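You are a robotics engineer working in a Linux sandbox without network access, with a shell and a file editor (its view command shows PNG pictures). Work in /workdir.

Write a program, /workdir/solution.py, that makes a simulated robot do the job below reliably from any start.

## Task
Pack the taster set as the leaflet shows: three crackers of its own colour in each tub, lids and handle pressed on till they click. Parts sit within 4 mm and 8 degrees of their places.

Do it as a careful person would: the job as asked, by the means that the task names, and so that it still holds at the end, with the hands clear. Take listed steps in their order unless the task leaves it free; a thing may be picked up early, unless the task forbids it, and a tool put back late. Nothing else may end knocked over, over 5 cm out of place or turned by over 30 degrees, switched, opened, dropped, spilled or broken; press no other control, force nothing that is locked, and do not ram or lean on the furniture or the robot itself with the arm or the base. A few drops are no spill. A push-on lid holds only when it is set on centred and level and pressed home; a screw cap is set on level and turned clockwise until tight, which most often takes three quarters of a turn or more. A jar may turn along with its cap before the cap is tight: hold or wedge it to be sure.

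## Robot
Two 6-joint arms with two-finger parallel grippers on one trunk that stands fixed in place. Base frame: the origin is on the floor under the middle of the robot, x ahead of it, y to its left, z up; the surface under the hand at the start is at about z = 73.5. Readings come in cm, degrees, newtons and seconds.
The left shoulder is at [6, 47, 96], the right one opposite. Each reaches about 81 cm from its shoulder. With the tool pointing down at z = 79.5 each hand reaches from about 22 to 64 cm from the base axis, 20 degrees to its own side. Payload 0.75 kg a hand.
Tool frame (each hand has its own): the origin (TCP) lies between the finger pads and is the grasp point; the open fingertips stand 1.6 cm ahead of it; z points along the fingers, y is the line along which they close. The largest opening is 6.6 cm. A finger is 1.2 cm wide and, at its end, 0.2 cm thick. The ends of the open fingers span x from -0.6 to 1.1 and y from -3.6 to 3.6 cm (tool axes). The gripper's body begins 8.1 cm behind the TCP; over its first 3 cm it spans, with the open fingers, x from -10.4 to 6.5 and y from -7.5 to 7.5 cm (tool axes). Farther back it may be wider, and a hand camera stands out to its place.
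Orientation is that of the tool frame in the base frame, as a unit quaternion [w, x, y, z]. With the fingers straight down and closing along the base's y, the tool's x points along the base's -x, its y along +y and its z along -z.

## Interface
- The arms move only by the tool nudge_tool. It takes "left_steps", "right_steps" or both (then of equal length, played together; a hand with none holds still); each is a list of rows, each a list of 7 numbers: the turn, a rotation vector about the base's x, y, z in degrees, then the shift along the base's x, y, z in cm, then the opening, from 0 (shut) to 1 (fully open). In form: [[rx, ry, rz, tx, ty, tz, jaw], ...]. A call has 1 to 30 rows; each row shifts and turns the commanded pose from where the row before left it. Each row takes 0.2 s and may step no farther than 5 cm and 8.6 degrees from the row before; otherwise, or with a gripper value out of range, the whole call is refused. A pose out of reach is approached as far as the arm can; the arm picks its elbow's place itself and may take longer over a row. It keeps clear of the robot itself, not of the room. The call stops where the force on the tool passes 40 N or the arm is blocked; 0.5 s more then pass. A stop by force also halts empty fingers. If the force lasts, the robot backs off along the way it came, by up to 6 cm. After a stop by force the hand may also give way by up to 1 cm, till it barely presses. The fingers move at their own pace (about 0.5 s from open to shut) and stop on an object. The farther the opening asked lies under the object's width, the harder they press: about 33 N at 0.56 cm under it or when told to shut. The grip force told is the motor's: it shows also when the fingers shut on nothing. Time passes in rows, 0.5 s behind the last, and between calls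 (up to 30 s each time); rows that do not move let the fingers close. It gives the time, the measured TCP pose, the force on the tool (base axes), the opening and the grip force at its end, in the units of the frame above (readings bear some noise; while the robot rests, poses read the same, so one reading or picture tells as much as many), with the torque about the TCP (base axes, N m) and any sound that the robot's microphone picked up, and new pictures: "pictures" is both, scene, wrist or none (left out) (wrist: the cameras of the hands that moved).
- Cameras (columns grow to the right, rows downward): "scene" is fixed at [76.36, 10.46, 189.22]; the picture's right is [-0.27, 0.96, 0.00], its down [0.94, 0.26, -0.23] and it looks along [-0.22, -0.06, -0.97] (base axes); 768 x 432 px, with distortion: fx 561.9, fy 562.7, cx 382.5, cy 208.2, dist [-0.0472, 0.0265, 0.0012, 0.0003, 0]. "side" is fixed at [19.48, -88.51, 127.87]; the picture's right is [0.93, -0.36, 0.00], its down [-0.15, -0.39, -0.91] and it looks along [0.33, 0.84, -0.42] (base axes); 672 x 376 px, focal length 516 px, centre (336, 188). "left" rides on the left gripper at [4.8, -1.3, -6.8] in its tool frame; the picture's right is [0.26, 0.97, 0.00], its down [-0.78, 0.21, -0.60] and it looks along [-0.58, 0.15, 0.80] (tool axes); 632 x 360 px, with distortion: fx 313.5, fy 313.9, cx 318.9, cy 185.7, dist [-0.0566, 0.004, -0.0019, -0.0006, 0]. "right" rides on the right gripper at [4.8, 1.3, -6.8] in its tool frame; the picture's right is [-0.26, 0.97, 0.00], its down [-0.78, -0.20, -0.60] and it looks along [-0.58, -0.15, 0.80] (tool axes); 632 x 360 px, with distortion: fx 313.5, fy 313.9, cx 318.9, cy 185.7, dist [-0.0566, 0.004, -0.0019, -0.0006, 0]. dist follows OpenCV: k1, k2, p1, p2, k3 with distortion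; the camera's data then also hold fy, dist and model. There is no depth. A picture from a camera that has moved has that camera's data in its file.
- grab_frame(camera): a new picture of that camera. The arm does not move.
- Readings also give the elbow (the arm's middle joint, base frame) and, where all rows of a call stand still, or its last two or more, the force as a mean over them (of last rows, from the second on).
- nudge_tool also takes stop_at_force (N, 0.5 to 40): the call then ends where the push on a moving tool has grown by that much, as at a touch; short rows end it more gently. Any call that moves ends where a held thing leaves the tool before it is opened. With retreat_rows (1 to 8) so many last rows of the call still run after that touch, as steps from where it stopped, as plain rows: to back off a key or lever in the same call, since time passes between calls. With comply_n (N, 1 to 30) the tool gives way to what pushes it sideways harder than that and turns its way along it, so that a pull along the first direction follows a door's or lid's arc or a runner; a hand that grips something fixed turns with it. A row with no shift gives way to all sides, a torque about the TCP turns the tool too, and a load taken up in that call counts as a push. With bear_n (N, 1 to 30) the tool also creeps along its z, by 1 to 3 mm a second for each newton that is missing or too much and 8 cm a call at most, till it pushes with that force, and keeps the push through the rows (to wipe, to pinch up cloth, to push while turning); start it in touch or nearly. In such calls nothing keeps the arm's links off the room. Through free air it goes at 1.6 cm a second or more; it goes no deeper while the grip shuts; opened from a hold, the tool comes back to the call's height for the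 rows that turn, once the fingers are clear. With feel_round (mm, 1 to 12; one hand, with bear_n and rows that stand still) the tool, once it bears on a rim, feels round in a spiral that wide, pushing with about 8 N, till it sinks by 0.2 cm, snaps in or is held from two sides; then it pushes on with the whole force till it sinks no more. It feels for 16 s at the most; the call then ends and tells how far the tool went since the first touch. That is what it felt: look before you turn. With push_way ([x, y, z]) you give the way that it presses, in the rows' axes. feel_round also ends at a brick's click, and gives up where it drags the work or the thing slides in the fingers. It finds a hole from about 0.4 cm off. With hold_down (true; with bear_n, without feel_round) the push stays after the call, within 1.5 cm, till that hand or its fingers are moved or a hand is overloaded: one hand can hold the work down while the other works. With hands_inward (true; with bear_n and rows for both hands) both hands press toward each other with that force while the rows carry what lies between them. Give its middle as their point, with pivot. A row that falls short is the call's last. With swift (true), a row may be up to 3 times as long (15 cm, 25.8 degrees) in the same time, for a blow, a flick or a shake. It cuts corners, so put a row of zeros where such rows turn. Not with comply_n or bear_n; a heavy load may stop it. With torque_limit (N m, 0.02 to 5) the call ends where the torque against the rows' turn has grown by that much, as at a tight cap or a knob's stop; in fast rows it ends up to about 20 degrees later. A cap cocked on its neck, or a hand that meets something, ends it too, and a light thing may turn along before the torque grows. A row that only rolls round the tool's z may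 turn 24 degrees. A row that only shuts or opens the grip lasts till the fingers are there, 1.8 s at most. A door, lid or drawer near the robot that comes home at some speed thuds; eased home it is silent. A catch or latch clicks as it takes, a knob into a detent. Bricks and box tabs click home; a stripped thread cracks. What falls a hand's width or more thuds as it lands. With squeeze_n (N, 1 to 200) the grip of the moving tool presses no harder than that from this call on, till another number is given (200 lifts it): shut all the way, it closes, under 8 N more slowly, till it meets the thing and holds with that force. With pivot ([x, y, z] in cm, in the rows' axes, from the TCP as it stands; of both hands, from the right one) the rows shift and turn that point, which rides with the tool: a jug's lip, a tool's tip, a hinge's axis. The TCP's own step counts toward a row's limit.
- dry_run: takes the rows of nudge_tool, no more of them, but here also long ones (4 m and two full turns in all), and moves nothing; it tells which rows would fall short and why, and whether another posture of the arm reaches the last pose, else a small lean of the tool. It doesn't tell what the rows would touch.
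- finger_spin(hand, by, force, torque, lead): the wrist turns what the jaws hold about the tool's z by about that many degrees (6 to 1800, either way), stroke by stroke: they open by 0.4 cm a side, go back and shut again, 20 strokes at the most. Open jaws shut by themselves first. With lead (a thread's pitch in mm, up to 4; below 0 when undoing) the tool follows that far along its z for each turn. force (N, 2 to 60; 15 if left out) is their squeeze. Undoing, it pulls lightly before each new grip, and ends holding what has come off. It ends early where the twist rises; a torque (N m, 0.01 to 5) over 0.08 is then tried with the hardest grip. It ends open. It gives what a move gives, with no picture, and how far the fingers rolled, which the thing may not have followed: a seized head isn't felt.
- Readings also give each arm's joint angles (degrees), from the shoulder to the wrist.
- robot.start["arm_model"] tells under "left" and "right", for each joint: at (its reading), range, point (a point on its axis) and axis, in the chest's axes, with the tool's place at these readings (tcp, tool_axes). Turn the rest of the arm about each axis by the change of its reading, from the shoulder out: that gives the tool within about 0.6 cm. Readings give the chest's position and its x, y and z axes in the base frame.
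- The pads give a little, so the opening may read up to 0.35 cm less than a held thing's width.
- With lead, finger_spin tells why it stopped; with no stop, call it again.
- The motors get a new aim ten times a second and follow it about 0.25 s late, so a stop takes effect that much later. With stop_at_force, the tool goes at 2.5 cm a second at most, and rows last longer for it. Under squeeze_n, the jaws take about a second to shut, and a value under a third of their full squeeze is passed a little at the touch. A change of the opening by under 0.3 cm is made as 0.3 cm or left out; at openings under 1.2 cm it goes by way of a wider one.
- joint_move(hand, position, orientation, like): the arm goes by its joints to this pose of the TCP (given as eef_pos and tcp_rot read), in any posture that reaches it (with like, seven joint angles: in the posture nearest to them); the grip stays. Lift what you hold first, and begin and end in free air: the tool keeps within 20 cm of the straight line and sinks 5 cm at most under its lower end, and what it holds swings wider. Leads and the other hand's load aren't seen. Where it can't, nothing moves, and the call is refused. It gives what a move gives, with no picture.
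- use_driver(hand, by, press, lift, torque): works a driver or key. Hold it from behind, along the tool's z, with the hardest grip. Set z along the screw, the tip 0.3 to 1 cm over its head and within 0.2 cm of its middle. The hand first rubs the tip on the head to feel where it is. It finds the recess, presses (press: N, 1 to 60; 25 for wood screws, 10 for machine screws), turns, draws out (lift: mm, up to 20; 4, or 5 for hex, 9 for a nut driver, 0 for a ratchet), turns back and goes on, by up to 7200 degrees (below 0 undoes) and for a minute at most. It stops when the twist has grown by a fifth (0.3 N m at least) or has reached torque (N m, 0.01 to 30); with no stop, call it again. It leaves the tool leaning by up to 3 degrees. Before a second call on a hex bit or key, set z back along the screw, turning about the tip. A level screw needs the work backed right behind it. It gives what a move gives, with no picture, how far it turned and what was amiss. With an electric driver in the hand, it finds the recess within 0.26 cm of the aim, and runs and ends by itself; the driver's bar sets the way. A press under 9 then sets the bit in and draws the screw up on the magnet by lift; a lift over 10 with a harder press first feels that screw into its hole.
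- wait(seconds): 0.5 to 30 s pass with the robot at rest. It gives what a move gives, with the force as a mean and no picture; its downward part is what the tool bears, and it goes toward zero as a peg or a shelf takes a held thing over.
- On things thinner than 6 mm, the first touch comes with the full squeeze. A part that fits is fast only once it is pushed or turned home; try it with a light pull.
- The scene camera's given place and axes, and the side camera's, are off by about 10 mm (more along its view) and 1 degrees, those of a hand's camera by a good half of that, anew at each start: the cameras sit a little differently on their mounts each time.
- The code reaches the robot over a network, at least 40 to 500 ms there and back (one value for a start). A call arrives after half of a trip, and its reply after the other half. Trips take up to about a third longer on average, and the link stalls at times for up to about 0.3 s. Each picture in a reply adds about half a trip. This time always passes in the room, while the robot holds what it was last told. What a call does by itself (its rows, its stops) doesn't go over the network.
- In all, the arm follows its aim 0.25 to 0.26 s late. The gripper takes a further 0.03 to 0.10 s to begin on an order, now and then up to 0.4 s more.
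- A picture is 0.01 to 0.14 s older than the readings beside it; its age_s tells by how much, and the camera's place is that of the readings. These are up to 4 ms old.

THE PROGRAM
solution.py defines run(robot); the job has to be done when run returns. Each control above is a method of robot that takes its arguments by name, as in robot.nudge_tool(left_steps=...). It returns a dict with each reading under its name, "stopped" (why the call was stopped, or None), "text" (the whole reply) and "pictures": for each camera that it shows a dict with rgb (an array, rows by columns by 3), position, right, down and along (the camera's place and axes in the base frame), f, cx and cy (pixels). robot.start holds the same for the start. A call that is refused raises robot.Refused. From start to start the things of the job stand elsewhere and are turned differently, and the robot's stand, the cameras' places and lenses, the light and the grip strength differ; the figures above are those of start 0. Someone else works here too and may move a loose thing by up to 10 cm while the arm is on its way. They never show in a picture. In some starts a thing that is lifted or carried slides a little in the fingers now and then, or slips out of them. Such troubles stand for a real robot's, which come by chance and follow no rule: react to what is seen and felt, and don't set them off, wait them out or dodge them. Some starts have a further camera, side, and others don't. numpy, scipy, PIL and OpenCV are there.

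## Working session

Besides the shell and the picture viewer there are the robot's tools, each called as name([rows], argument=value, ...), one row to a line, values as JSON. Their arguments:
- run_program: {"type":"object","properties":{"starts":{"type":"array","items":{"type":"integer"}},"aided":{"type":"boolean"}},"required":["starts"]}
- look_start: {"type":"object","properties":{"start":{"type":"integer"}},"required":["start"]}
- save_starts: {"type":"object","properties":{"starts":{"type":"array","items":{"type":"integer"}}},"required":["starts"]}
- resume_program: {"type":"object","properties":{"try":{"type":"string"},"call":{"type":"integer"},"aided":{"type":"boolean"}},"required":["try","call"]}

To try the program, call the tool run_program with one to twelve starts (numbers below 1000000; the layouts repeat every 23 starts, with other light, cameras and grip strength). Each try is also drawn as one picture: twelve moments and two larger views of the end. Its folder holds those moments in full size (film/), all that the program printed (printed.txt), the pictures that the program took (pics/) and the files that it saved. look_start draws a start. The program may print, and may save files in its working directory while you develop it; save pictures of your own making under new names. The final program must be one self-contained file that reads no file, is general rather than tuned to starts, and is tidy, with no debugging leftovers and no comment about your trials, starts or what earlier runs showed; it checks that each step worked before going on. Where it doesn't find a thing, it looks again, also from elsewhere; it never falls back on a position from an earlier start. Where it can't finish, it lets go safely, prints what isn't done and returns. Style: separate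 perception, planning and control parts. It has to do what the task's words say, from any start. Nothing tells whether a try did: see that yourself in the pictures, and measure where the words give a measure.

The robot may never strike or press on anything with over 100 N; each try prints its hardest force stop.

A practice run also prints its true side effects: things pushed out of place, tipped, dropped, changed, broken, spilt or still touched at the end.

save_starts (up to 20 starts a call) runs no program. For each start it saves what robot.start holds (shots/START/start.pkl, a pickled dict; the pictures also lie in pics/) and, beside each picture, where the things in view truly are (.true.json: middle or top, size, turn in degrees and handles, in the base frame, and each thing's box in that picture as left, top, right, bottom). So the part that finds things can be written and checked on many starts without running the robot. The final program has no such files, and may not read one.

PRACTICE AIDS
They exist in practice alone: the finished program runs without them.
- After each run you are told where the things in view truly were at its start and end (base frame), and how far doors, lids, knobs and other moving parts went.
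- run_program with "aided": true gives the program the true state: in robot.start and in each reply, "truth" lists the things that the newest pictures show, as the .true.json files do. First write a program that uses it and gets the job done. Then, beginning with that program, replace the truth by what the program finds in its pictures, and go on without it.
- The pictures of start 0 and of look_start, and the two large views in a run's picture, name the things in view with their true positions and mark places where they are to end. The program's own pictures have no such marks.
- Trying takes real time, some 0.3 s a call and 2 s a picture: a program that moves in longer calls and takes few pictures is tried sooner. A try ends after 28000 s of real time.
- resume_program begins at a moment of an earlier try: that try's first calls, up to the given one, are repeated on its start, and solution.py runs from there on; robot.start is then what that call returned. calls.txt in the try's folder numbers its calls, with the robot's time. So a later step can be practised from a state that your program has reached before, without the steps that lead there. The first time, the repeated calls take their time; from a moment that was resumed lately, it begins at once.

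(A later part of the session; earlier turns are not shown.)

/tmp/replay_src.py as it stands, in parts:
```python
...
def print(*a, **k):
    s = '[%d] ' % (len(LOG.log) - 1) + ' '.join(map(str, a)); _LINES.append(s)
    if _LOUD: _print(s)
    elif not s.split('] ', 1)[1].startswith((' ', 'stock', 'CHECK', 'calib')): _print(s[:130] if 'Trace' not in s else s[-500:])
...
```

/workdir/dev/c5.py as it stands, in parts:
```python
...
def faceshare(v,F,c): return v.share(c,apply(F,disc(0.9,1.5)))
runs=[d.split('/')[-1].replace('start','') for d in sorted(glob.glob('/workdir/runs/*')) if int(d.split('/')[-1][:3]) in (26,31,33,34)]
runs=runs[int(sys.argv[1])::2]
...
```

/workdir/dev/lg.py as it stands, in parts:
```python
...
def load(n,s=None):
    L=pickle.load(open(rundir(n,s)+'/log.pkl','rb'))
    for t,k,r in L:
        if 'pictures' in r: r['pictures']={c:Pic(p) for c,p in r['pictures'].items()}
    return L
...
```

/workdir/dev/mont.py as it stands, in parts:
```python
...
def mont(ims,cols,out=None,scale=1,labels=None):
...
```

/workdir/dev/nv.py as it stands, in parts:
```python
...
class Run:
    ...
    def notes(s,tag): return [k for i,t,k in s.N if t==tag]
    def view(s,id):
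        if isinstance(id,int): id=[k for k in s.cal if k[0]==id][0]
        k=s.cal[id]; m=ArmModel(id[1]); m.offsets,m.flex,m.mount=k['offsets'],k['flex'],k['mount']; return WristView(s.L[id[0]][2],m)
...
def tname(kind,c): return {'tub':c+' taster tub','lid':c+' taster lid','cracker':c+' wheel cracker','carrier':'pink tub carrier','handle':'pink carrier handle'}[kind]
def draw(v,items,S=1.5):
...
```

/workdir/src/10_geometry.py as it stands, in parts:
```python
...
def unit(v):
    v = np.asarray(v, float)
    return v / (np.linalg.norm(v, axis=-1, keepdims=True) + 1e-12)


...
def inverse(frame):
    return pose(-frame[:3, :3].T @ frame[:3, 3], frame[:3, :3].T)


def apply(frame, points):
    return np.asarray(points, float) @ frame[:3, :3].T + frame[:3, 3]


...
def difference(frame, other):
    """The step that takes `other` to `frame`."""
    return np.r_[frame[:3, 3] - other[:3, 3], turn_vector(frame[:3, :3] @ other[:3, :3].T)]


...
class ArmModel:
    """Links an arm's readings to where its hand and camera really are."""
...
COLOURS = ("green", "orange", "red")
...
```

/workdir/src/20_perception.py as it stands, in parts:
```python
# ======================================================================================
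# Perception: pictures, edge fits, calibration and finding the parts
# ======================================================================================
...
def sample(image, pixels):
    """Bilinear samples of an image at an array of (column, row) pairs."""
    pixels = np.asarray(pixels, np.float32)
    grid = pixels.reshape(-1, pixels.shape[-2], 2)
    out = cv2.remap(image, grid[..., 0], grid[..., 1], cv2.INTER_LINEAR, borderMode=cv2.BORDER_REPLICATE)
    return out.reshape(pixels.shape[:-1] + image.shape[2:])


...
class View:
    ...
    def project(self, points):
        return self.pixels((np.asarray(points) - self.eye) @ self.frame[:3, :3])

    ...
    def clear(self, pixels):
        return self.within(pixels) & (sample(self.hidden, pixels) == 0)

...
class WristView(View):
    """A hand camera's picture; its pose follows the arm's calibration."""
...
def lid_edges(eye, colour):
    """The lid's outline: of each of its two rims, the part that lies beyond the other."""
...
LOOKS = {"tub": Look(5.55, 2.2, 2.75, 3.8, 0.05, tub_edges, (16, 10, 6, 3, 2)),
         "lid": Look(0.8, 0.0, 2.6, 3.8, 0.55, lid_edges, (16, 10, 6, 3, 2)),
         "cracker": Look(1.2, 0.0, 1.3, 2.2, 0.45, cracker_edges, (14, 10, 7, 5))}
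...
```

run_program(starts=[705070,710135,707096,700005,701018], aided=true)

```text
start 705070: the program ran to its end; ended at 694 s after 374 calls; force stops 0; side effects: none; picture: runs/038_start705070/film.png
truly, at the start (base frame, cm): pink tub carrier middle [41.2, -6.8, 74.7], turned -176.0 degrees; green taster tub middle [64.3, -12.2, 77.1], turned 146.0 degrees; green wheel cracker middle [50.6, 39.3, 74.7], turned -122.0 degrees; green wheel cracker middle [58.5, 29.0, 74.7], turned 151.0 degrees; green wheel cracker middle [60.1, 46.9, 74.7], turned -77.0 degrees; orange taster tub middle [52.1, -41.0, 77.1], turned 174.0 degrees; orange wheel cracker middle [53.2, 28.1, 74.7], turned -86.0 degrees; orange wheel cracker middle [54.9, 45.7, 74.7], turned 97.0 degrees; orange wheel cracker middle [62.6, 35.9, 74.7], turned 81.0 degrees; red taster tub middle [48.1, 13.7, 77.1], turned 129.0 degrees; red wheel cracker middle [49.4, 44.2, 74.7], turned 94.0 degrees; red wheel cracker middle [57.2, 34.9, 74.7], turned -4.0 degrees; red wheel cracker middle [61.3, 41.1, 74.7], turned -177.0 degrees; green taster lid middle [73.2, -22.8, 74.1], turned 39.0 degrees; orange taster lid middle [53.4, -24.4, 74.1], turned 169.0 degrees; red taster lid middle [67.7, -33.1, 74.1], turned -24.0 degrees
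truly, at the end (base frame, cm): pink tub carrier middle [29.3, 2.5, 74.7], turned -90.0 degrees; green taster tub middle [29.3, 9.8, 77.8], turned -165.0 degrees; green wheel cracker middle [28.6, 9.4, 75.8], turned -49.0 degrees; green wheel cracker middle [30.1, 10.3, 76.8], turned 124.0 degrees; green wheel cracker middle [28.4, 9.4, 78.4], turned -76.0 degrees; orange taster tub middle [29.2, 2.4, 77.8], turned -130.0 degrees; orange wheel cracker middle [29.1, 2.4, 75.4], turned 34.0 degrees; orange wheel cracker middle [29.1, 2.7, 77.1], turned 56.0 degrees; red taster tub middle [29.3, -4.8, 77.8], turned 100.0 degrees; red wheel cracker middle [28.7, -5.4, 78.6], turned 5.0 degrees; red wheel cracker middle [29.7, -4.1, 77.0], turned 146.0 degrees; red wheel cracker middle [29.1, -5.3, 75.4], turned -94.0 degrees; green taster lid middle [29.3, 9.8, 81.2], turned 147.0 degrees; orange taster lid middle [29.2, 2.4, 81.2], turned -151.0 degrees; red taster lid middle [29.3, -4.8, 81.2], turned 25.0 degrees; pink carrier handle middle [29.3, 2.5, 80.2], turned -90.0 degrees
[374] The taster set is packed.
[374] real s 724 cpu 29

start 710135: the program ran to its end; ended at 1103 s after 535 calls; force stops 0; side effects: none; picture: runs/038_start710135/film.png
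truly, at the start (base frame, cm): pink tub carrier middle [48.5, 3.4, 74.7], turned 31.0 degrees; green taster tub middle [63.9, -37.6, 77.1], turned -165.0 degrees; green wheel cracker middle [44.8, 37.4, 74.7], turned -161.0 degrees; green wheel cracker middle [44.7, 24.5, 74.7], turned 112.0 degrees; green wheel cracker middle [57.0, 37.4, 74.7], turned -116.0 degrees; orange taster tub middle [39.2, -21.4, 77.1], turned -111.0 degrees; orange wheel cracker middle [40.0, 27.0, 74.7], turned -124.0 degrees; orange wheel cracker middle [52.3, 39.8, 74.7], turned 58.0 degrees; orange wheel cracker middle [52.2, 27.3, 74.7], turned 42.0 degrees; red taster tub middle [75.2, -35.9, 77.1], turned -24.0 degrees; red wheel cracker middle [47.0, 42.0, 74.7], turned 55.0 degrees; red wheel cracker middle [47.3, 29.9, 74.7], turned -42.0 degrees; red wheel cracker middle [54.4, 32.2, 74.7], turned 145.0 degrees; green taster lid middle [48.4, -12.9, 74.1], turned -35.0 degrees; orange taster lid middle [53.0, -30.7, 74.1], turned -107.0 degrees; red taster lid middle [65.0, -18.6, 74.1], turned 80.0 degrees
truly, at the end (base frame, cm): pink tub carrier middle [28.5, 2.8, 74.7], turned -91.0 degrees; green taster tub middle [28.5, 10.1, 77.8], turned -106.0 degrees; green wheel cracker middle [27.9, 9.9, 78.7], turned 101.0 degrees; green wheel cracker middle [28.3, 9.7, 75.4], turned 141.0 degrees; green wheel cracker middle [29.1, 10.4, 77.1], turned -61.0 degrees; orange taster tub middle [28.4, 2.7, 77.8], turned -82.0 degrees; orange wheel cracker middle [28.4, 3.3, 75.4], turned -149.0 degrees; orange wheel cracker middle [28.3, 3.6, 78.5], turned 8.0 degrees; orange wheel cracker middle [28.6, 2.2, 77.1], turned -103.0 degrees; red taster tub middle [28.4, -4.2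, 77.8], turned 99.0 degrees; red wheel cracker middle [28.6, -4.9, 78.7], turned -9.0 degrees; red wheel cracker middle [28.1, -4.5, 75.4], turned -115.0 degrees; red wheel cracker middle [28.3, -3.7, 77.1], turned 157.0 degrees; green taster lid middle [28.5, 10.1, 81.2], turned -1.0 degrees; orange taster lid middle [28.4, 2.7, 81.2], turned -59.0 degrees; red taster lid middle [27.2, -5.3, 81.5], turned 138.0 degrees
[240] !! MOVED green taster lid [48.4, -12.9, 74.1] -35.0 [43.4, -16.9, 74.1] -31.0 0
[240] Packing the green lid: the green lid is not where it was.
[241] !! MOVED green taster lid [43.4, -16.9, 74.1] -31.0 [42.5, -17.6, 74.1] -31.0 0
[298] Packing the red lid: the red lid is not to be seen in the hand.
[361] !! SLID red lid [-0.87 -0.25  0.67 -1.68  6.25  0.18]
[377] Packing the red lid: the red lid does not click.
[409] Packing the red tub: the red tub is not to be seen.
[440] Packing the red tub: the red tub is not to be seen.
[471] Packing the red tub: the red tub is not to be seen.
[502] Packing the red tub: the red tub is not to be seen.
[535] Not done. Not packed: red tub, red lid, pink handle.
[535] real s 1079 cpu 68

start 707096: the program ran to its end; ended at 865 s after 401 calls; force stops 0; side effects: none; picture: runs/038_start707096/film.png
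truly, at the start (base frame, cm): pink tub carrier middle [58.0, -0.4, 74.7], turned -90.0 degrees; green taster tub middle [38.3, -26.1, 77.1], turned -18.0 degrees; green wheel cracker middle [51.1, 41.7, 74.7], turned -162.0 degrees; green wheel cracker middle [50.7, 28.8, 74.7], turned 111.0 degrees; green wheel cracker middle [63.3, 41.5, 74.7], turned -117.0 degrees; orange taster tub middle [57.6, -19.0, 77.1], turned 8.0 degrees; orange wheel cracker middle [46.0, 31.5, 74.7], turned -126.0 degrees; orange wheel cracker middle [58.6, 44.0, 74.7], turned 57.0 degrees; orange wheel cracker middle [58.2, 31.5, 74.7], turned 41.0 degrees; red taster tub middle [44.8, -1.8, 77.1], turned -71.0 degrees; red wheel cracker middle [53.4, 46.3, 74.7], turned 54.0 degrees; red wheel cracker middle [53.4, 34.2, 74.7], turned -44.0 degrees; red wheel cracker middle [60.5, 36.3, 74.7], turned 143.0 degrees; green taster lid middle [38.0, -15.1, 74.1], turned 120.0 degrees; orange taster lid middle [55.6, -46.6, 74.1], turned 37.0 degrees; red taster lid middle [58.8, -29.3, 74.1], turned 137.0 degrees
truly, at the end (base frame, cm): pink tub carrier middle [30.7, 2.5, 74.7], turned -103.0 degrees; green taster tub middle [32.3, 9.6, 77.8], turned -22.0 degrees; green wheel cracker middle [32.4, 10.4, 77.0], turned 155.0 degrees; green wheel cracker middle [32.2, 9.1, 75.4], turned 63.0 degrees; green wheel cracker middle [32.1, 8.6, 78.1], turned -179.0 degrees; orange taster tub middle [30.7, 2.4, 77.8], turned 44.0 degrees; orange wheel cracker middle [29.8, 2.2, 76.0], turned -121.0 degrees; orange wheel cracker middle [31.0, 1.9, 78.1], turned -11.0 degrees; orange wheel cracker middle [31.6, 2.5, 76.0], turned 58.0 degrees; red taster tub middle [29.2, -4.5, 77.8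], turned -58.0 degrees; red wheel cracker middle [29.7, -4.7, 75.4], turned -46.0 degrees; red wheel cracker middle [28.7, -4.2, 77.1], turned -142.0 degrees; red wheel cracker middle [30.0, -4.9, 78.5], turned 82.0 degrees; green taster lid middle [32.3, 9.6, 81.2], turned 104.0 degrees; orange taster lid middle [30.7, 2.4, 81.2], turned 99.0 degrees; red taster lid middle [29.2, -4.5, 81.2], turned -142.0 degrees
[304] !! SLID red lid [-0.96 -0.17  0.7   0.01  9.9  -0.05]
[322] Packing the red lid: the red lid does not click.
[347] !! SLID red lid [  0.43   0.09  -0.49  -4.35 -22.33  -0.8 ]
[401] The taster set is packed.
[401] real s 879 cpu 30

start 700005: the program ran to its end; ended at 773 s after 378 calls; force stops 0; side effects: none; picture: runs/038_start700005/film.png
truly, at the start (base frame, cm): pink tub carrier middle [59.4, 6.0, 74.7], turned 86.0 degrees; green taster tub middle [62.2, -13.9, 77.1], turned 137.0 degrees; green wheel cracker middle [51.0, 42.8, 74.7], turned -126.0 degrees; green wheel cracker middle [58.2, 32.0, 74.7], turned 147.0 degrees; green wheel cracker middle [61.0, 49.7, 74.7], turned -81.0 degrees; orange taster tub middle [52.6, -31.6, 77.1], turned 73.0 degrees; orange wheel cracker middle [52.9, 31.5, 74.7], turned -90.0 degrees; orange wheel cracker middle [55.7, 48.9, 74.7], turned 93.0 degrees; orange wheel cracker middle [62.8, 38.6, 74.7], turned 77.0 degrees; red taster tub middle [38.0, -17.9, 77.1], turned 106.0 degrees; red wheel cracker middle [50.2, 47.8, 74.7], turned 90.0 degrees; red wheel cracker middle [57.3, 38.0, 74.7], turned -8.0 degrees; red wheel cracker middle [61.8, 43.9, 74.7], turned 179.0 degrees; green taster lid middle [72.2, -38.8, 74.1], turned -146.0 degrees; orange taster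 lid middle [46.1, -12.7, 74.1], turned -84.0 degrees; red taster lid middle [63.5, -26.7, 74.1], turned 80.0 degrees
truly, at the end (base frame, cm): pink tub carrier middle [30.7, 2.8, 74.7], turned 90.0 degrees; green taster tub middle [30.7, -4.4, 77.8], turned 140.0 degrees; green wheel cracker middle [31.0, -3.9, 77.1], turned -152.0 degrees; green wheel cracker middle [30.4, -4.5, 75.4], turned 73.0 degrees; green wheel cracker middle [30.3, -5.5, 78.9], turned -177.0 degrees; orange taster tub middle [30.9, 2.8, 77.8], turned 118.0 degrees; orange wheel cracker middle [30.4, 2.5, 75.4], turned -128.0 degrees; orange wheel cracker middle [30.4, 2.0, 78.5], turned 37.0 degrees; orange wheel cracker middle [31.6, 3.2, 77.0], turned 152.0 degrees; red taster tub middle [30.9, 9.9, 77.8], turned 106.0 degrees; red wheel cracker middle [30.5, 9.5, 77.1], turned -12.0 degrees; red wheel cracker middle [31.1, 10.2, 75.4], turned -61.0 degrees; red wheel cracker middle [31.4, 10.6, 78.5], turned 141.0 degrees; green taster lid middle [30.7, -4.4, 81.2], turned -67.0 degrees; orange taster lid middle [30.9, 2.8, 81.2], turned -60.0 degrees; red taster lid middle [30.9, 9.9, 81.2], turned 127.0 degrees
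[378] The taster set is packed.
[378] real s 762 cpu 25

start 701018: the program ran to its end; ended at 732 s after 375 calls; force stops 0; side effects: none; picture: runs/038_start701018/film.png
truly, at the start (base frame, cm): pink tub carrier middle [44.7, 6.6, 74.7], turned -6.0 degrees; green taster tub middle [71.8, -32.3, 77.1], turned -70.0 degrees; green wheel cracker middle [52.6, 35.9, 74.7], turned -120.0 degrees; green wheel cracker middle [60.8, 25.9, 74.7], turned 152.0 degrees; green wheel cracker middle [61.9, 43.8, 74.7], turned -76.0 degrees; orange taster tub middle [47.3, -19.2, 77.1], turned 60.0 degrees; orange wheel cracker middle [55.6, 24.8, 74.7], turned -84.0 degrees; orange wheel cracker middle [56.7, 42.5, 74.7], turned 98.0 degrees; orange wheel cracker middle [64.7, 32.9, 74.7], turned 82.0 degrees; red taster tub middle [57.4, -24.8, 77.1], turned 146.0 degrees; red wheel cracker middle [51.3, 40.8, 74.7], turned 96.0 degrees; red wheel cracker middle [59.3, 31.7, 74.7], turned -2.0 degrees; red wheel cracker middle [63.2, 38.0, 74.7], turned -175.0 degrees; green taster lid middle [57.3, -41.8, 74.1], turned -29.0 degrees; orange taster lid middle [66.6, -21.1, 74.1], turned -121.0 degrees; red taster lid middle [54.9, -6.4, 74.1], turned 90.0 degrees
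truly, at the end (base frame, cm): pink tub carrier middle [28.6, 2.6, 74.7], turned -90.0 degrees; green taster tub middle [28.5, 9.8, 77.8], turned -3.0 degrees; green wheel cracker middle [28.6, 10.4, 77.1], turned -33.0 degrees; green wheel cracker middle [28.0, 9.7, 75.4], turned 44.0 degrees; green wheel cracker middle [28.4, 8.9, 78.5], turned 112.0 degrees; orange taster tub middle [28.5, 2.6, 77.8], turned 90.0 degrees; orange wheel cracker middle [29.0, 2.5, 75.4], turned 95.0 degrees; orange wheel cracker middle [27.5, 3.0, 77.3], turned 63.0 degrees; orange wheel cracker middle [28.9, 1.9, 77.6], turned 54.0 degrees; red taster tub middle [28.5, -4.6, 77.8], turned -177.0 degrees; red wheel cracker middle [28.3, -3.8, 77.0], turned 36.0 degrees; red wheel cracker middle [28.6, -5.1, 75.4], turned -52.0 degrees; red wheel cracker middle [28.8, -5.4, 78.4], turned 123.0 degrees; green taster lid middle [28.5, 9.8, 81.2], turned 34.0 degrees; orange taster lid middle [28.5, 2.6, 81.2], turned -79.0 degrees; red taster lid middle [28.5, -4.6, 81.2], turned 113.0 degrees
[375] The taster set is packed.
[375] real s 729 cpu 27
```

```bash
cd /workdir && awk '/^\[(28[5-9]|29[0-9]|3[0-7][0-9])\]/' runs/038_start710135/dbg.txt | cut -c1-200 | grep -v "stock\|IN \["
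```

```text
[286]   find red lid [-0.27 -0.02  0.05] (72 1.00) Terr [0.68 0.06 0.07] tilt 0
[288]   find red lid [-0.1  -0.01 -0.06] (44 0.94) Terr [0.58 0.05 0.  ] tilt 0
[292]   grip 5.63 13.5 at [ 0.06 -0.03 -0.    0.04  0.06 -0.09]
[293]   held [-0.03 -0.03  0.07 -0.43 -0.8   0.23] (39 0.89) Terr [ 0.72 -0.06  1.18] tilt 17
[293]   seated red tub [-0.15  0.07 -0.01 -0.12 -0.06  0.  ] True (40 0.95) Terr [ 0.64  0.22 -0.01] tilt 0
[298]   held None (4 0.07) Terr [0.68 0.1  0.02] tilt 1
[298] Packing the red lid: the red lid is not to be seen in the hand.
[300]   held None (5 0.09) Terr [0.64 0.11 0.1 ] tilt 1
[304]   let go red lid [ 54.01 -17.85  73.51] F [-9.6, -5.1, 8.2] w 5.63
[323]   carrier [-0.02  0.25 -0.05 -0.08  0.29  0.01] (157 0.98) Terr [ 0.68  0.25 -0.05] tilt 0
[323]   on tub green lid [-0.3   0.01 -0.02 -0.17 -0.43 -0.  ] False (14 0.24) Terr [-13.5   27.88   7.1 ] tilt 0
[323]   on tub green lid [-0.44 -0.55 -0.11 -0.29  0.16  0.  ] False (36 0.50) Terr [-13.64  27.33   7.01] tilt 0
[323]   seated green tub [ 0.15  0.1  -0.03  0.19 -0.42  0.  ] True (145 0.99) Terr [ 0.85  0.28 -0.03] tilt 0
[323]   on tub red lid [-0.71  0.24 -0.04 -0.46  0.17  0.  ] False (11 0.15) Terr [-24.94  13.96   7.08] tilt 0
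[323]   on tub red lid [ 0.21 -0.62  0.    0.23  0.06 -0.  ] False (6 0.09) Terr [-24.02  13.09   7.12] tilt 0
[323]   seated red tub [-0.02 -0.04 -0.01  0.   -0.47  0.  ] True (174 0.99) Terr [ 0.75  0.18 -0.01] tilt 0
[323] CHECKPOINT green lid
[323]   plan right cost 1.3 lean 16 az 0>-0
[324]   find green lid [-0.03 -0.04 -0.08] (69 0.96) Terr [0.73 0.08 0.07] tilt 0
[326]   find green lid [-0.07  0.   -0.03] (48 0.94) Terr [0.65 0.08 0.04] tilt 0
[329]   grip 5.71 14.9 at [ 0.    0.01  0.05  0.31 -0.26  0.28]
[330]   held [-0.22 -0.05  0.19 -0.39  0.88  0.12] (40 0.75) Terr [0.61 0.19 0.06] tilt 4
[330]   seated green tub [-0.06 -0.09 -0.02 -0.2   0.04 -0.  ] False (38 0.90) Terr [ 0.64  0.08 -0.02] tilt 0
[331]   held [ 0.03  0.01 -0.01  0.19 -0.83 -0.05] (37 0.73) Terr [0.58 0.14 0.05] tilt 4
[331]   seated green tub [-0.07 -0.11 -0.02 -0.14  0.01  0.  ] False (28 0.90) Terr [ 0.63  0.06 -0.02] tilt 0
[332]   held [ 0.17  0.04 -0.13  0.49 -1.42 -0.14] (42 0.89) Terr [ 0.46 -0.01  0.15] tilt 4
[332]   seated green tub [-0.05 -0.08 -0.02 -0.13 -0.27 -0.  ] True (68 0.97) Terr [ 0.65  0.09 -0.02] tilt 0
[337]   held [ 0.01 -0.    0.   -0.1  -0.38  0.02] (44 0.94) Terr [ 0.51 -0.07  0.03] tilt 2
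[339]      press [-0.17 -0.05  0.04] [1.0, 4.6, 6.1] 
[339]      press [-0.19 -0.11  0.11] [-5.6, -15.0, -1.2] 
[339]   let go green lid [29.03 10.09 80.71] F [-5.6, -15.0, -1.2] w 5.71
[341]   on tub green lid [-0.22 -0.11  0.08  0.54 -0.01  0.  ] True (59 0.82) Terr [ 0.5  -0.01 -0.02] tilt 0
[349]      press [-0.1  -0.07  0.05] [1.8, -3.4, 13.4] 
[349]      press [-0.1  -0.06 -0.04] [1.4, -4.0, 18.6] snap
[349]      press [-0.07 -0.05  0.01] [2.8, -4.0, -0.5] 
[350] CHECKPOINT red lid
[350]   plan right cost 0.1 lean 4 az -0>-0
[352]   find red lid [-0.13  0.    0.01] (71 0.99) Terr [0.67 0.06 0.07] tilt 0
[355]   find red lid [-0.08 -0.02 -0.01] (55 1.00) Terr [0.59 0.04 0.05] tilt 0
[358]   grip 5.63 14.6 at [-0.09  0.09 -0.02  0.06 -0.29 -0.28]
[359]   held [ 0.    0.02  0.06  0.16 -1.85 -0.  ] (43 0.96) Terr [0.58 0.13 0.03] tilt 1
[359]   seated red tub [-0.1  -0.02 -0.02 -0.09  0.02  0.  ] False (37 0.97) Terr [ 0.66  0.19 -0.02] tilt 0
[360]   held [ 0.   -0.    0.01  0.09 -0.39 -0.  ] (42 0.91) Terr [0.64 0.14 0.  ] tilt 1
[360]   seated red tub [-0.15  0.01 -0.    0.05  0.07  0.  ] False (25 1.00) Terr [ 0.62  0.22 -0.  ] tilt 0
[361]   held [-0.87 -0.25  0.67 -1.68  6.25  0.18] (34 0.52) Terr [ 1.19  0.75 -0.63] tilt 1
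[361] !! SLID red lid [-0.87 -0.25  0.67 -1.68  6.25  0.18]
[361]   seated red tub [-0.13 -0.05 -0.01 -0.17 -0.3  -0.  ] True (61 0.79) Terr [ 0.64  0.16 -0.01] tilt 0
[365]   held [ 0.06  0.02 -0.1  -0.5   2.83 -0.01] (43 0.66) Terr [ 1.21  0.79 -0.23] tilt 5
[367]      press [-0.03 -0.03  0.07] [1.0, 1.4, 10.5] 
[367]      press [-0.01  0.01  0.07] [-0.5, 1.1, 0.6] 
[367]   let go red lid [28.85 -4.26 80.78] F [-0.5, 1.1, 0.6] w 5.63
[369]   on tub red lid [-0.33 -0.19 -0.05  0.11  0.04  0.  ] True (36 0.50) Terr [1.18 0.79 0.56] tilt 19
[376]      press [0.09 0.2  0.73] [-4.9, -8.8, 19.0] 
[376]      press [0.13 0.22 0.72] [-0.1, -1.6, 27.0] 
[376]      press [0.17 0.23 0.72] [2.9, 3.4, 35.8] 
[376]      press [0.18 0.18 0.71] [-1.9, -3.7, 39.0] 
[376]      press [0.17 0.21 0.74] [-0.7, -1.3, 3.0] 
[377] Packing the red lid: the red lid does not click.
```

```bash
cd /workdir && awk '/^\[(29[0-9]|3[0-6][0-9])\]/' runs/038_start707096/dbg.txt | cut -c1-200 | grep -v "stock\|IN \["; echo; grep -B6 -A8 "SLID" runs/036_start620013/dbg.txt | cut -c1-200
```

```text
[290]      press [-0.02 -0.05  0.12] [1.1, -3.5, 13.7] 
[290]      press [-0.02 -0.03  0.07] [-4.5, 8.2, 17.1] 
[290]      press [-0.   -0.08  0.  ] [1.9, -4.2, 24.7] snap
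[290]      press [ 0.   -0.05  0.07] [2.9, -5.1, 0.8] 
[291] CHECKPOINT red lid
[291]   plan right cost 0.1 lean 4 az -0>-0
[293]   find red lid [-0.24  0.08  0.18] (71 0.99) Terr [0.17 0.55 0.02] tilt 0
[295]   find red lid [-0.01 -0.    0.  ] (69 0.96) Terr [0.16 0.55 0.02] tilt 0
[299]   grip 5.68 13.2 at [ 0.08 -0.07 -0.13  0.04 -0.13  0.24]
[300]   held [-0.    0.01  0.04 -0.56 -0.55  0.04] (47 0.82) Terr [-0.03  0.17  0.05] tilt 0
[300]   seated red tub [-0.01  0.08 -0.01  0.29  0.09 -0.  ] True (74 0.99) Terr [ 0.02  0.24 -0.01] tilt 0
[304]   held [-0.96 -0.17  0.7   0.01  9.9  -0.05] (48 0.73) Terr [ 0.6   0.93 -0.54] tilt 1
[304] !! SLID red lid [-0.96 -0.17  0.7   0.01  9.9  -0.05]
[305]   held [-0.01 -0.01  0.01  0.02 -0.03 -0.  ] (46 0.70) Terr [0.76 1.1  0.05] tilt 8
[305]   seated red tub [-0.    0.1  -0.01  0.22 -0.08  0.  ] True (83 0.83) Terr [ 0.04  0.26 -0.01] tilt 0
[309]   held [-0.   -0.02  0.01 -0.41 -0.17  0.1 ] (40 0.61) Terr [0.75 1.15 0.19] tilt 10
[311]      press [ 0.09 -0.08 -0.07] [-0.1, -0.8, 6.6] 
[311]      press [ 0.09 -0.09 -0.1 ] [-2.8, -3.6, -1.5] 
[311]   let go red lid [29.24 -4.25 80.5 ] F [-2.8, -3.6, -1.5] w 5.66
[313]   on tub red lid [-0.08 -0.26 -0.07  0.33 -0.15 -0.  ] True (44 0.61) Terr [0.55 0.98 0.84] tilt 19
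[321]      press [0.15 0.16 0.83] [0.0, 4.4, 20.5] 
[321]      press [0.17 0.2  0.82] [1.9, 2.1, 26.9] 
[321]      press [0.15 0.19 0.81] [-2.2, -3.2, 30.3] 
[321]      press [0.15 0.2  0.8 ] [-1.9, -2.8, 40.1] 
[321]      press [0.23 0.29 0.95] [-5.3, -8.8, -0.9] 
[322] Packing the red lid: the red lid does not click.
[340]   carrier [-0.11  0.11 -0.03  0.    0.28 -0.12] (142 0.93) Terr [-0.01  0.31 -0.03] tilt 0
[340]   on tub red lid [-0.62  0.35 -0.05 -1.1  -0.31 -0.  ] False (23 0.40) Terr [-0.13  2.09  0.97] tilt 22
[340]   on tub red lid [-0.32 -1.35 -0.04  0.89 -0.7   0.  ] True (41 0.57) Terr [0.17 0.39 0.98] tilt 22
[340] CHECKPOINT red lid
[340]   plan right cost 0.0 lean 0 az -0>0
[341]   on tub red lid [-0.02 -1.08 -0.22 -1.63  0.79  0.  ] True (43 0.60) Terr [0.46 0.74 0.78] tilt 22
[341]   find red lid [ 0.29  0.35 -0.2 ] (43 0.60) Terr [0.46 0.74 0.78] tilt 22
[343]   on tub red lid [-0.06 -1.1  -0.1  -1.01 -0.49  0.  ] True (42 0.59) Terr [0.41 0.71 0.91] tilt 22
[343]   find red lid [-0.05 -0.03  0.12] (42 0.59) Terr [0.41 0.71 0.91] tilt 22
[346]   grip 5.66 12.5 at [0.07 0.05 0.09 0.18 0.06 0.02]
[347]   held [  0.43   0.09  -0.49  -4.35 -22.33  -0.8 ] (59 0.97) Terr [0.08 0.45 1.43] tilt 23
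[347] !! SLID red lid [  0.43   0.09  -0.49  -4.35 -22.33  -0.8 ]
[347]   seated red tub [ 0.11 -0.06 -0.01  0.38  0.07 -0.  ] True (67 0.94) Terr [-0.    0.28 -0.01] tilt 0
[348]   held [-0.01  0.01  0.02 -0.57 -0.69 -0.18] (60 0.98) Terr [-0.07  0.14  0.34] tilt 5
[348]   seated red tub [ 0.34 -0.08  0.    0.06 -0.41 -0.  ] True (84 0.99) Terr [0.22 0.25 0.  ] tilt 0
[351]   held [ 0.01 -0.01 -0.01 -0.43  0.18 -0.19] (51 0.84) Terr [0.07 0.17 0.16] tilt 1
[353]      press [-0.05  0.14  0.13] [-0.3, 0.6, 7.4] 
[353]      press [-0.05  0.13  0.12] [-1.9, -3.3, 0.4] 
[353]   let go red lid [29.44 -4.13 80.76] F [-1.9, -3.3, 0.4] w 5.66
[355]   on tub red lid [-0.18 -0.01  0.17  0.12 -1.15 -0.  ] True (70 0.97) Terr [0.1  0.24 0.09] tilt 0
[361]      press [-0.01  0.02  0.1 ] [2.6, 4.6, 13.0] 
[361]      press [0.02 0.03 0.09] [0.3, 1.3, 17.0] 
[361]      press [ 0.02  0.01 -0.03] [2.1, 4.5, 23.3] snap
[361]      press [0.02 0.05 0.  ] [4.5, 8.1, 2.9] 
[362] CHECKPOINT pink handle
[362]   plan left cost 0.5 lean 35 az -0>-11
[365]   handle True [ 0.35  0.5  -0.15 -0.    0.   -1.32] (252 0.88)
[365]   plan left cost 0.5 lean 40 az 8>2
[369]   grip 0.85 32.9 at [-0.25  0.04  0.12 -0.16  0.48  0.28]

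[318]   find red lid [-0.15  0.07  0.07] (71 0.99) Terr [-0.15 -0.05  0.02] tilt 0
[320]   find red lid [-0.   -0.    0.02] (71 0.99) Terr [-0.15 -0.05  0.04] tilt 0
[323]   grip 5.66 13.1 at [-0.09 -0.03  0.03  0.2  -0.23 -0.26]
[324]   held [-0.02  0.02  0.03 -0.5  -0.49 -0.  ] (57 0.98) Terr [-0.07 -0.17  0.06] tilt 0
[324]   seated red tub [-0.06  0.09  0.03  0.34  0.2   0.  ] True (101 0.92) Terr [-0.   -0.    0.03] tilt 0
[328]   held [-0.36 -0.06  0.2  -0.26  5.03  0.03] (46 0.75) Terr [ 0.12  0.19 -0.08] tilt 1
[328] !! SLID red lid [-0.36 -0.06  0.2  -0.26  5.03  0.03]
[329]   held [ 0.31  0.06 -0.21  0.13 -4.63  0.05] (57 0.98) Terr [-0.01 -0.1   0.3 ] tilt 5
[329]   seated red tub [-0.06  0.11  0.    0.37  0.12 -0.  ] True (112 0.97) Terr [0.   0.02 0.  ] tilt 0
[332]   held [-0.39 -0.06  0.24 -0.05  4.17 -0.05] (46 0.75) Terr [ 0.2   0.23 -0.02] tilt 1
[333]   held [ 0.39  0.06 -0.23  0.08 -4.3   0.04] (57 0.98) Terr [-0.03 -0.04  0.32] tilt 4
[333]   seated red tub [-0.06  0.12  0.02  0.42  0.16 -0.  ] True (112 0.97) Terr [0.   0.03 0.02] tilt 0
[336]   held [ 0.02  0.01 -0.05 -0.28  1.09  0.06] (45 0.79) Terr [-0.08 -0.1   0.18] tilt 1
[338]      press [-0.14 -0.03  0.16] [-2.4, -4.9, 9.1] 
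[338]      press [-0.14 -0.05  0.21] [2.4, 5.1, -0.9] 
```

```bash
cd /workdir/dev && cat > d1.py <<'E'
from nv import *
ims=[];lab=[]
for a in sys.argv[1:]:
    run,ids=a.split(':'); R=Run(run)
    for i in map(int,ids.split(',')):
        v=R.view(i); k=[k for k in R.notes('held') if k['id'][0]==i]
        if k:
            k=k[0]; F=v.tool@(k['found'] if k['found'] is not None else k['last'])
        else:
            k=[k for k in R.notes('seated') if k['id'][0]==i][0]; F=k['found'] if k['found'] is not None else k['last']
        im=draw(v,[(F,partial(LOOKS[k['part'][0]].edges,colour=k['part'][1]))],1.5); c=(v.project(F[:3,3])*1.5).astype(int); x=np.clip(c[0]-230,0,im.shape[1]-460); y=np.clip(c[1]-190,0,im.shape[0]-340)
        ims.append(im[y:y+340,x:x+460]); lab.append(f'{run} {i}')
mont(ims,3,'/workdir/v/a.png',1,lab)
E
python d1.py 38_710135:293,298,359,361,365,369 38_707096:300,304,313 36_620013:324,328,336
```

```text
(no output)
```

View /workdir/v/a.png

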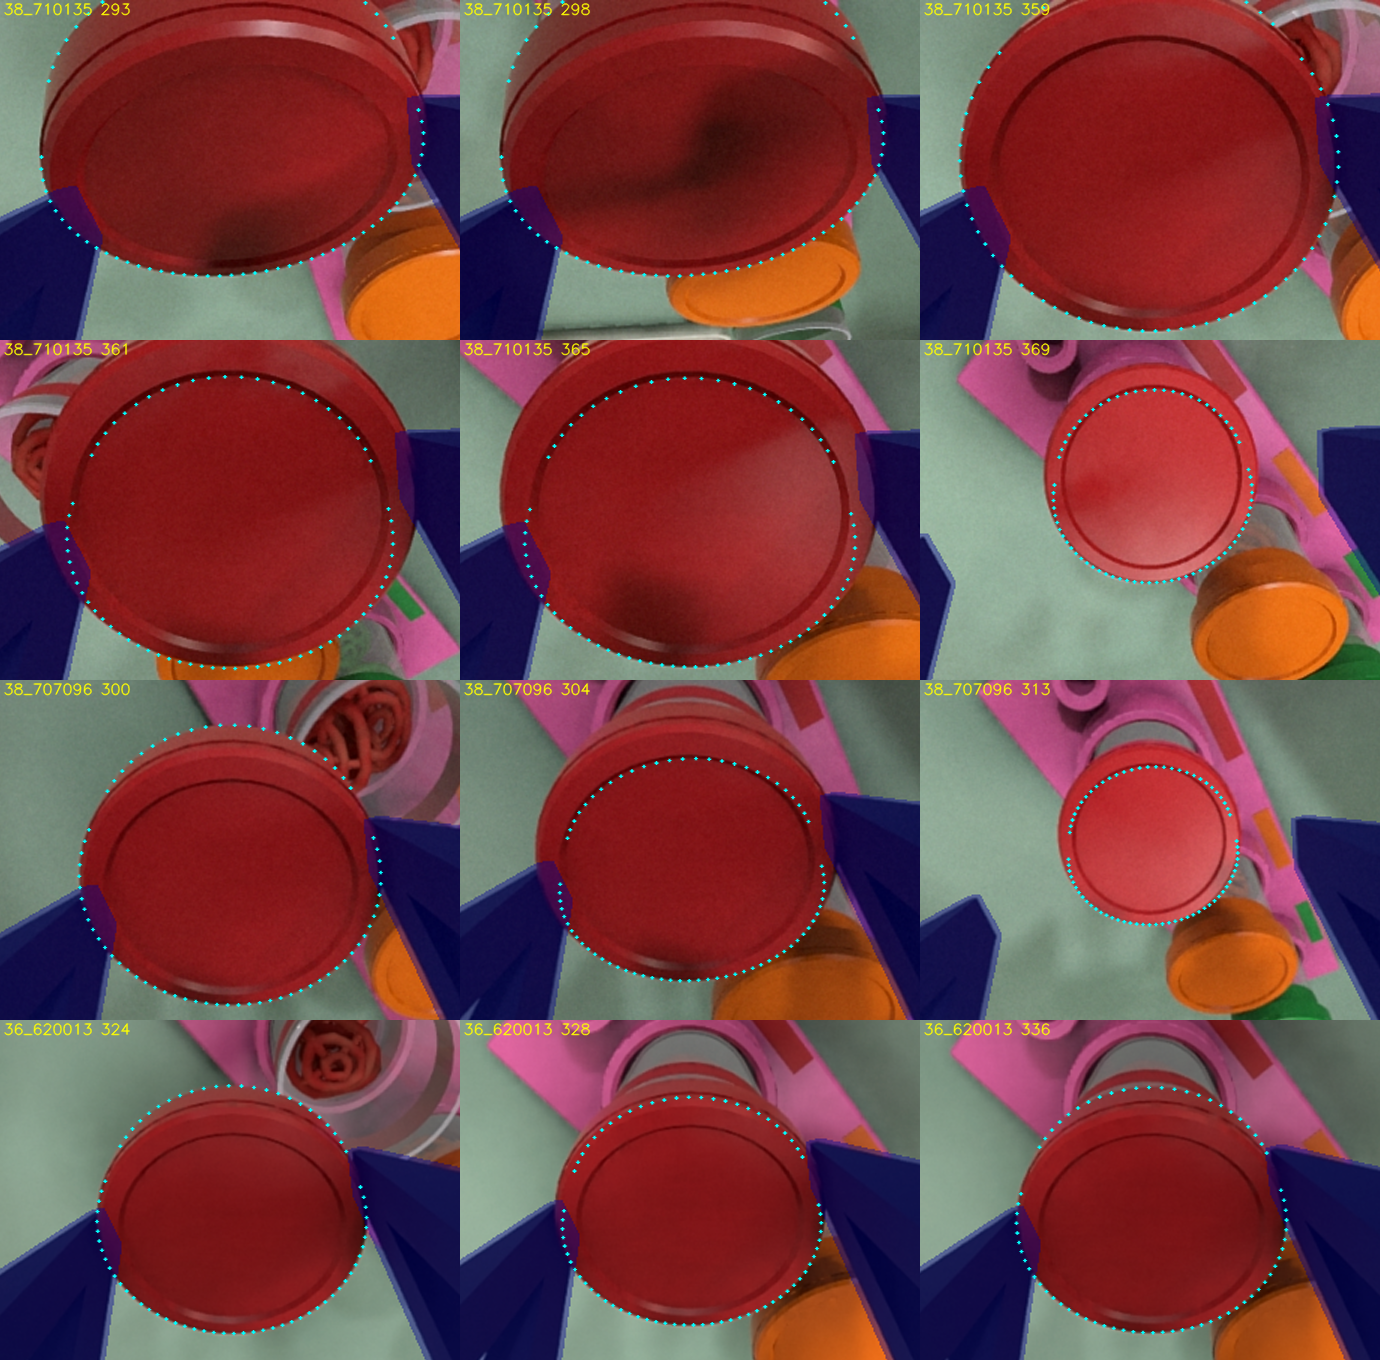

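```bash
cd /workdir/dev && cat > mkset.py <<'E'
"""collects logged lid and tub pictures"""
from nv import *
import glob
out=[]
for d in sorted(glob.glob('/workdir/runs/*')):
    run=d.split('/')[-1].replace('start','')
    if int(run[:3])<26: continue
    try: R=Run(run)
    except Exception: continue
    for i,t,k in R.N:
        if t in('held','seated','again') and k['part'][0] in('lid','tub') and k['id'] in R.cal:
            r=R.L[k['id'][0]][2]; side=k['id'][1]; p=r['pictures'][side]
            rep={a:b for a,b in r.items() if a.startswith(side) }; rep['pictures']={side:dict(dict.items(p))}
            out.append(dict(run=run,tag=t,call=k['id'][0],side=side,reply=rep,cal=R.cal[k['id']],part=k['part'],last=k['last'],found=k['found'],truth=[x for x in r.get('truth') or [] if x['name']==tname(*k['part'])]))
for kind in('lid','tub'): pickle.dump([o for o in out if o['part'][0]==kind],open(f'/workdir/dev/set_{kind}.pkl','wb'))
import collections; print(collections.Counter((o['tag'],o['part'][0]) for o in out))
E
time python mkset.py; ls -la set_*.pkl
cat >> nv.py <<'E'
def item_view(o):
    k=o['cal']; m=ArmModel(o['side']); m.offsets,m.flex,m.mount=k['offsets'],k['flex'],k['mount']
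    r=dict(o['reply']); r['pictures']={c:Pic(p) for c,p in r['pictures'].items()}; return WristView(r,m)
E
cat > d2.py <<'E'
from nv import *
S=pickle.load(open('set_lid.pkl','rb')); st={}
for o in S:
    if o['found'] is None: continue
    v=item_view(o); F=v.tool@o['found'] if o['tag']=='held' else o['found']; c=o['part'][1]
    if o['tag']=='held' and np.linalg.norm(difference(o['found'],o['last'])[:3])>.3: continue
    e=lid_edges(apply(inverse(F),v.eye),c)[0]; px=v.project(apply(F,e.points)); mid=v.project(apply(F,[0,0,.6])); low=e.points[:,2]<.5
    for nm,d in(('in',4),('out',-4)):
        p=px+unit(mid-px)*d; ok=v.clear(p)
        for part,sel in(('top',~low),('skirt',low)):
            if (ok&sel).any(): st.setdefault((c,nm,part),[]).append(np.c_[[sample(im,p[ok&sel]) for im in(v.hue,v.saturation,v.value)]].T)
ims=[];lab=[]
for k in sorted(st):
    a=np.vstack(st[k])
    if k[1]=='in': print(k,len(a),'hue',np.percentile(a[:,0],[1,5,50,95,99]).round(0),'sat',np.percentile(a[:,1],[1,5,20,50]),'val',np.percentile(a[:,2],[1,5,50,99]))
for c in COLOURS:
    h0={'green':130,'orange':25,'red':0}[c]; H=[np.histogram2d(1-a[:,1],a[:,0]-h0,(50,60),((0,1),(-60,60)))[0] for nm in('in','out') for a in [np.vstack(st[c,nm,'top']+st[c,nm,'skirt'])]]
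    im=np.stack([np.log1p(H[1]),np.log1p(H[0]),np.log1p(H[1])],-1); ims.append(cv2.resize((np.clip(im/6,0,1)*255).astype(np.uint8),None,fx=7,fy=7,interpolation=0)); lab.append(c)
mont(ims,3,'/workdir/v/a.png',1,lab)
E
time python d2.py
```

```text
Counter({('seated', 'tub'): 1607, ('held', 'tub'): 526, ('seated', 'lid'): 505, ('held', 'lid'): 368, ('again', 'lid'): 361, ('again', 'tub'): 360})
-rw-r--r-- 1 agent agent 329527708 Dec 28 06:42 set_lid.pkl
-rw-r--r-- 1 agent agent 744689421 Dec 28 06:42 set_tub.pkl
('green', 'in', 'skirt') 9199 hue [ 90. 111. 130. 133. 134.] sat [0.31 0.38 0.48 0.58] val [0.17 0.21 0.37 0.61]
('green', 'in', 'top') 14389 hue [ 35. 120. 128. 131. 132.] sat [0.37 0.49 0.56 0.63] val [0.23 0.27 0.43 0.7 ]
('orange', 'in', 'skirt') 8509 hue [13. 17. 22. 24. 25.] sat [0.52 0.6  0.69 0.77] val [0.28 0.35 0.56 0.94]
('orange', 'in', 'top') 13915 hue [-21.  17.  23.  25.  26.] sat [0.58 0.69 0.83 0.88] val [0.35 0.44 0.67 0.99]
('red', 'in', 'skirt') 8854 hue [-5. -3.  2.  8. 11.] sat [0.45 0.53 0.61 0.7 ] val [0.19 0.29 0.49 0.81]
('red', 'in', 'top') 14200 hue [-11.  -2.  -0.   2.   4.] sat [0.56 0.66 0.73 0.77] val [0.33 0.4  0.61 0.91]
real	0m5.700s
user	0m3.318s
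sys	0m2.395s

real	0m12.107s
user	0m12.207s
sys	0m0.362s
```

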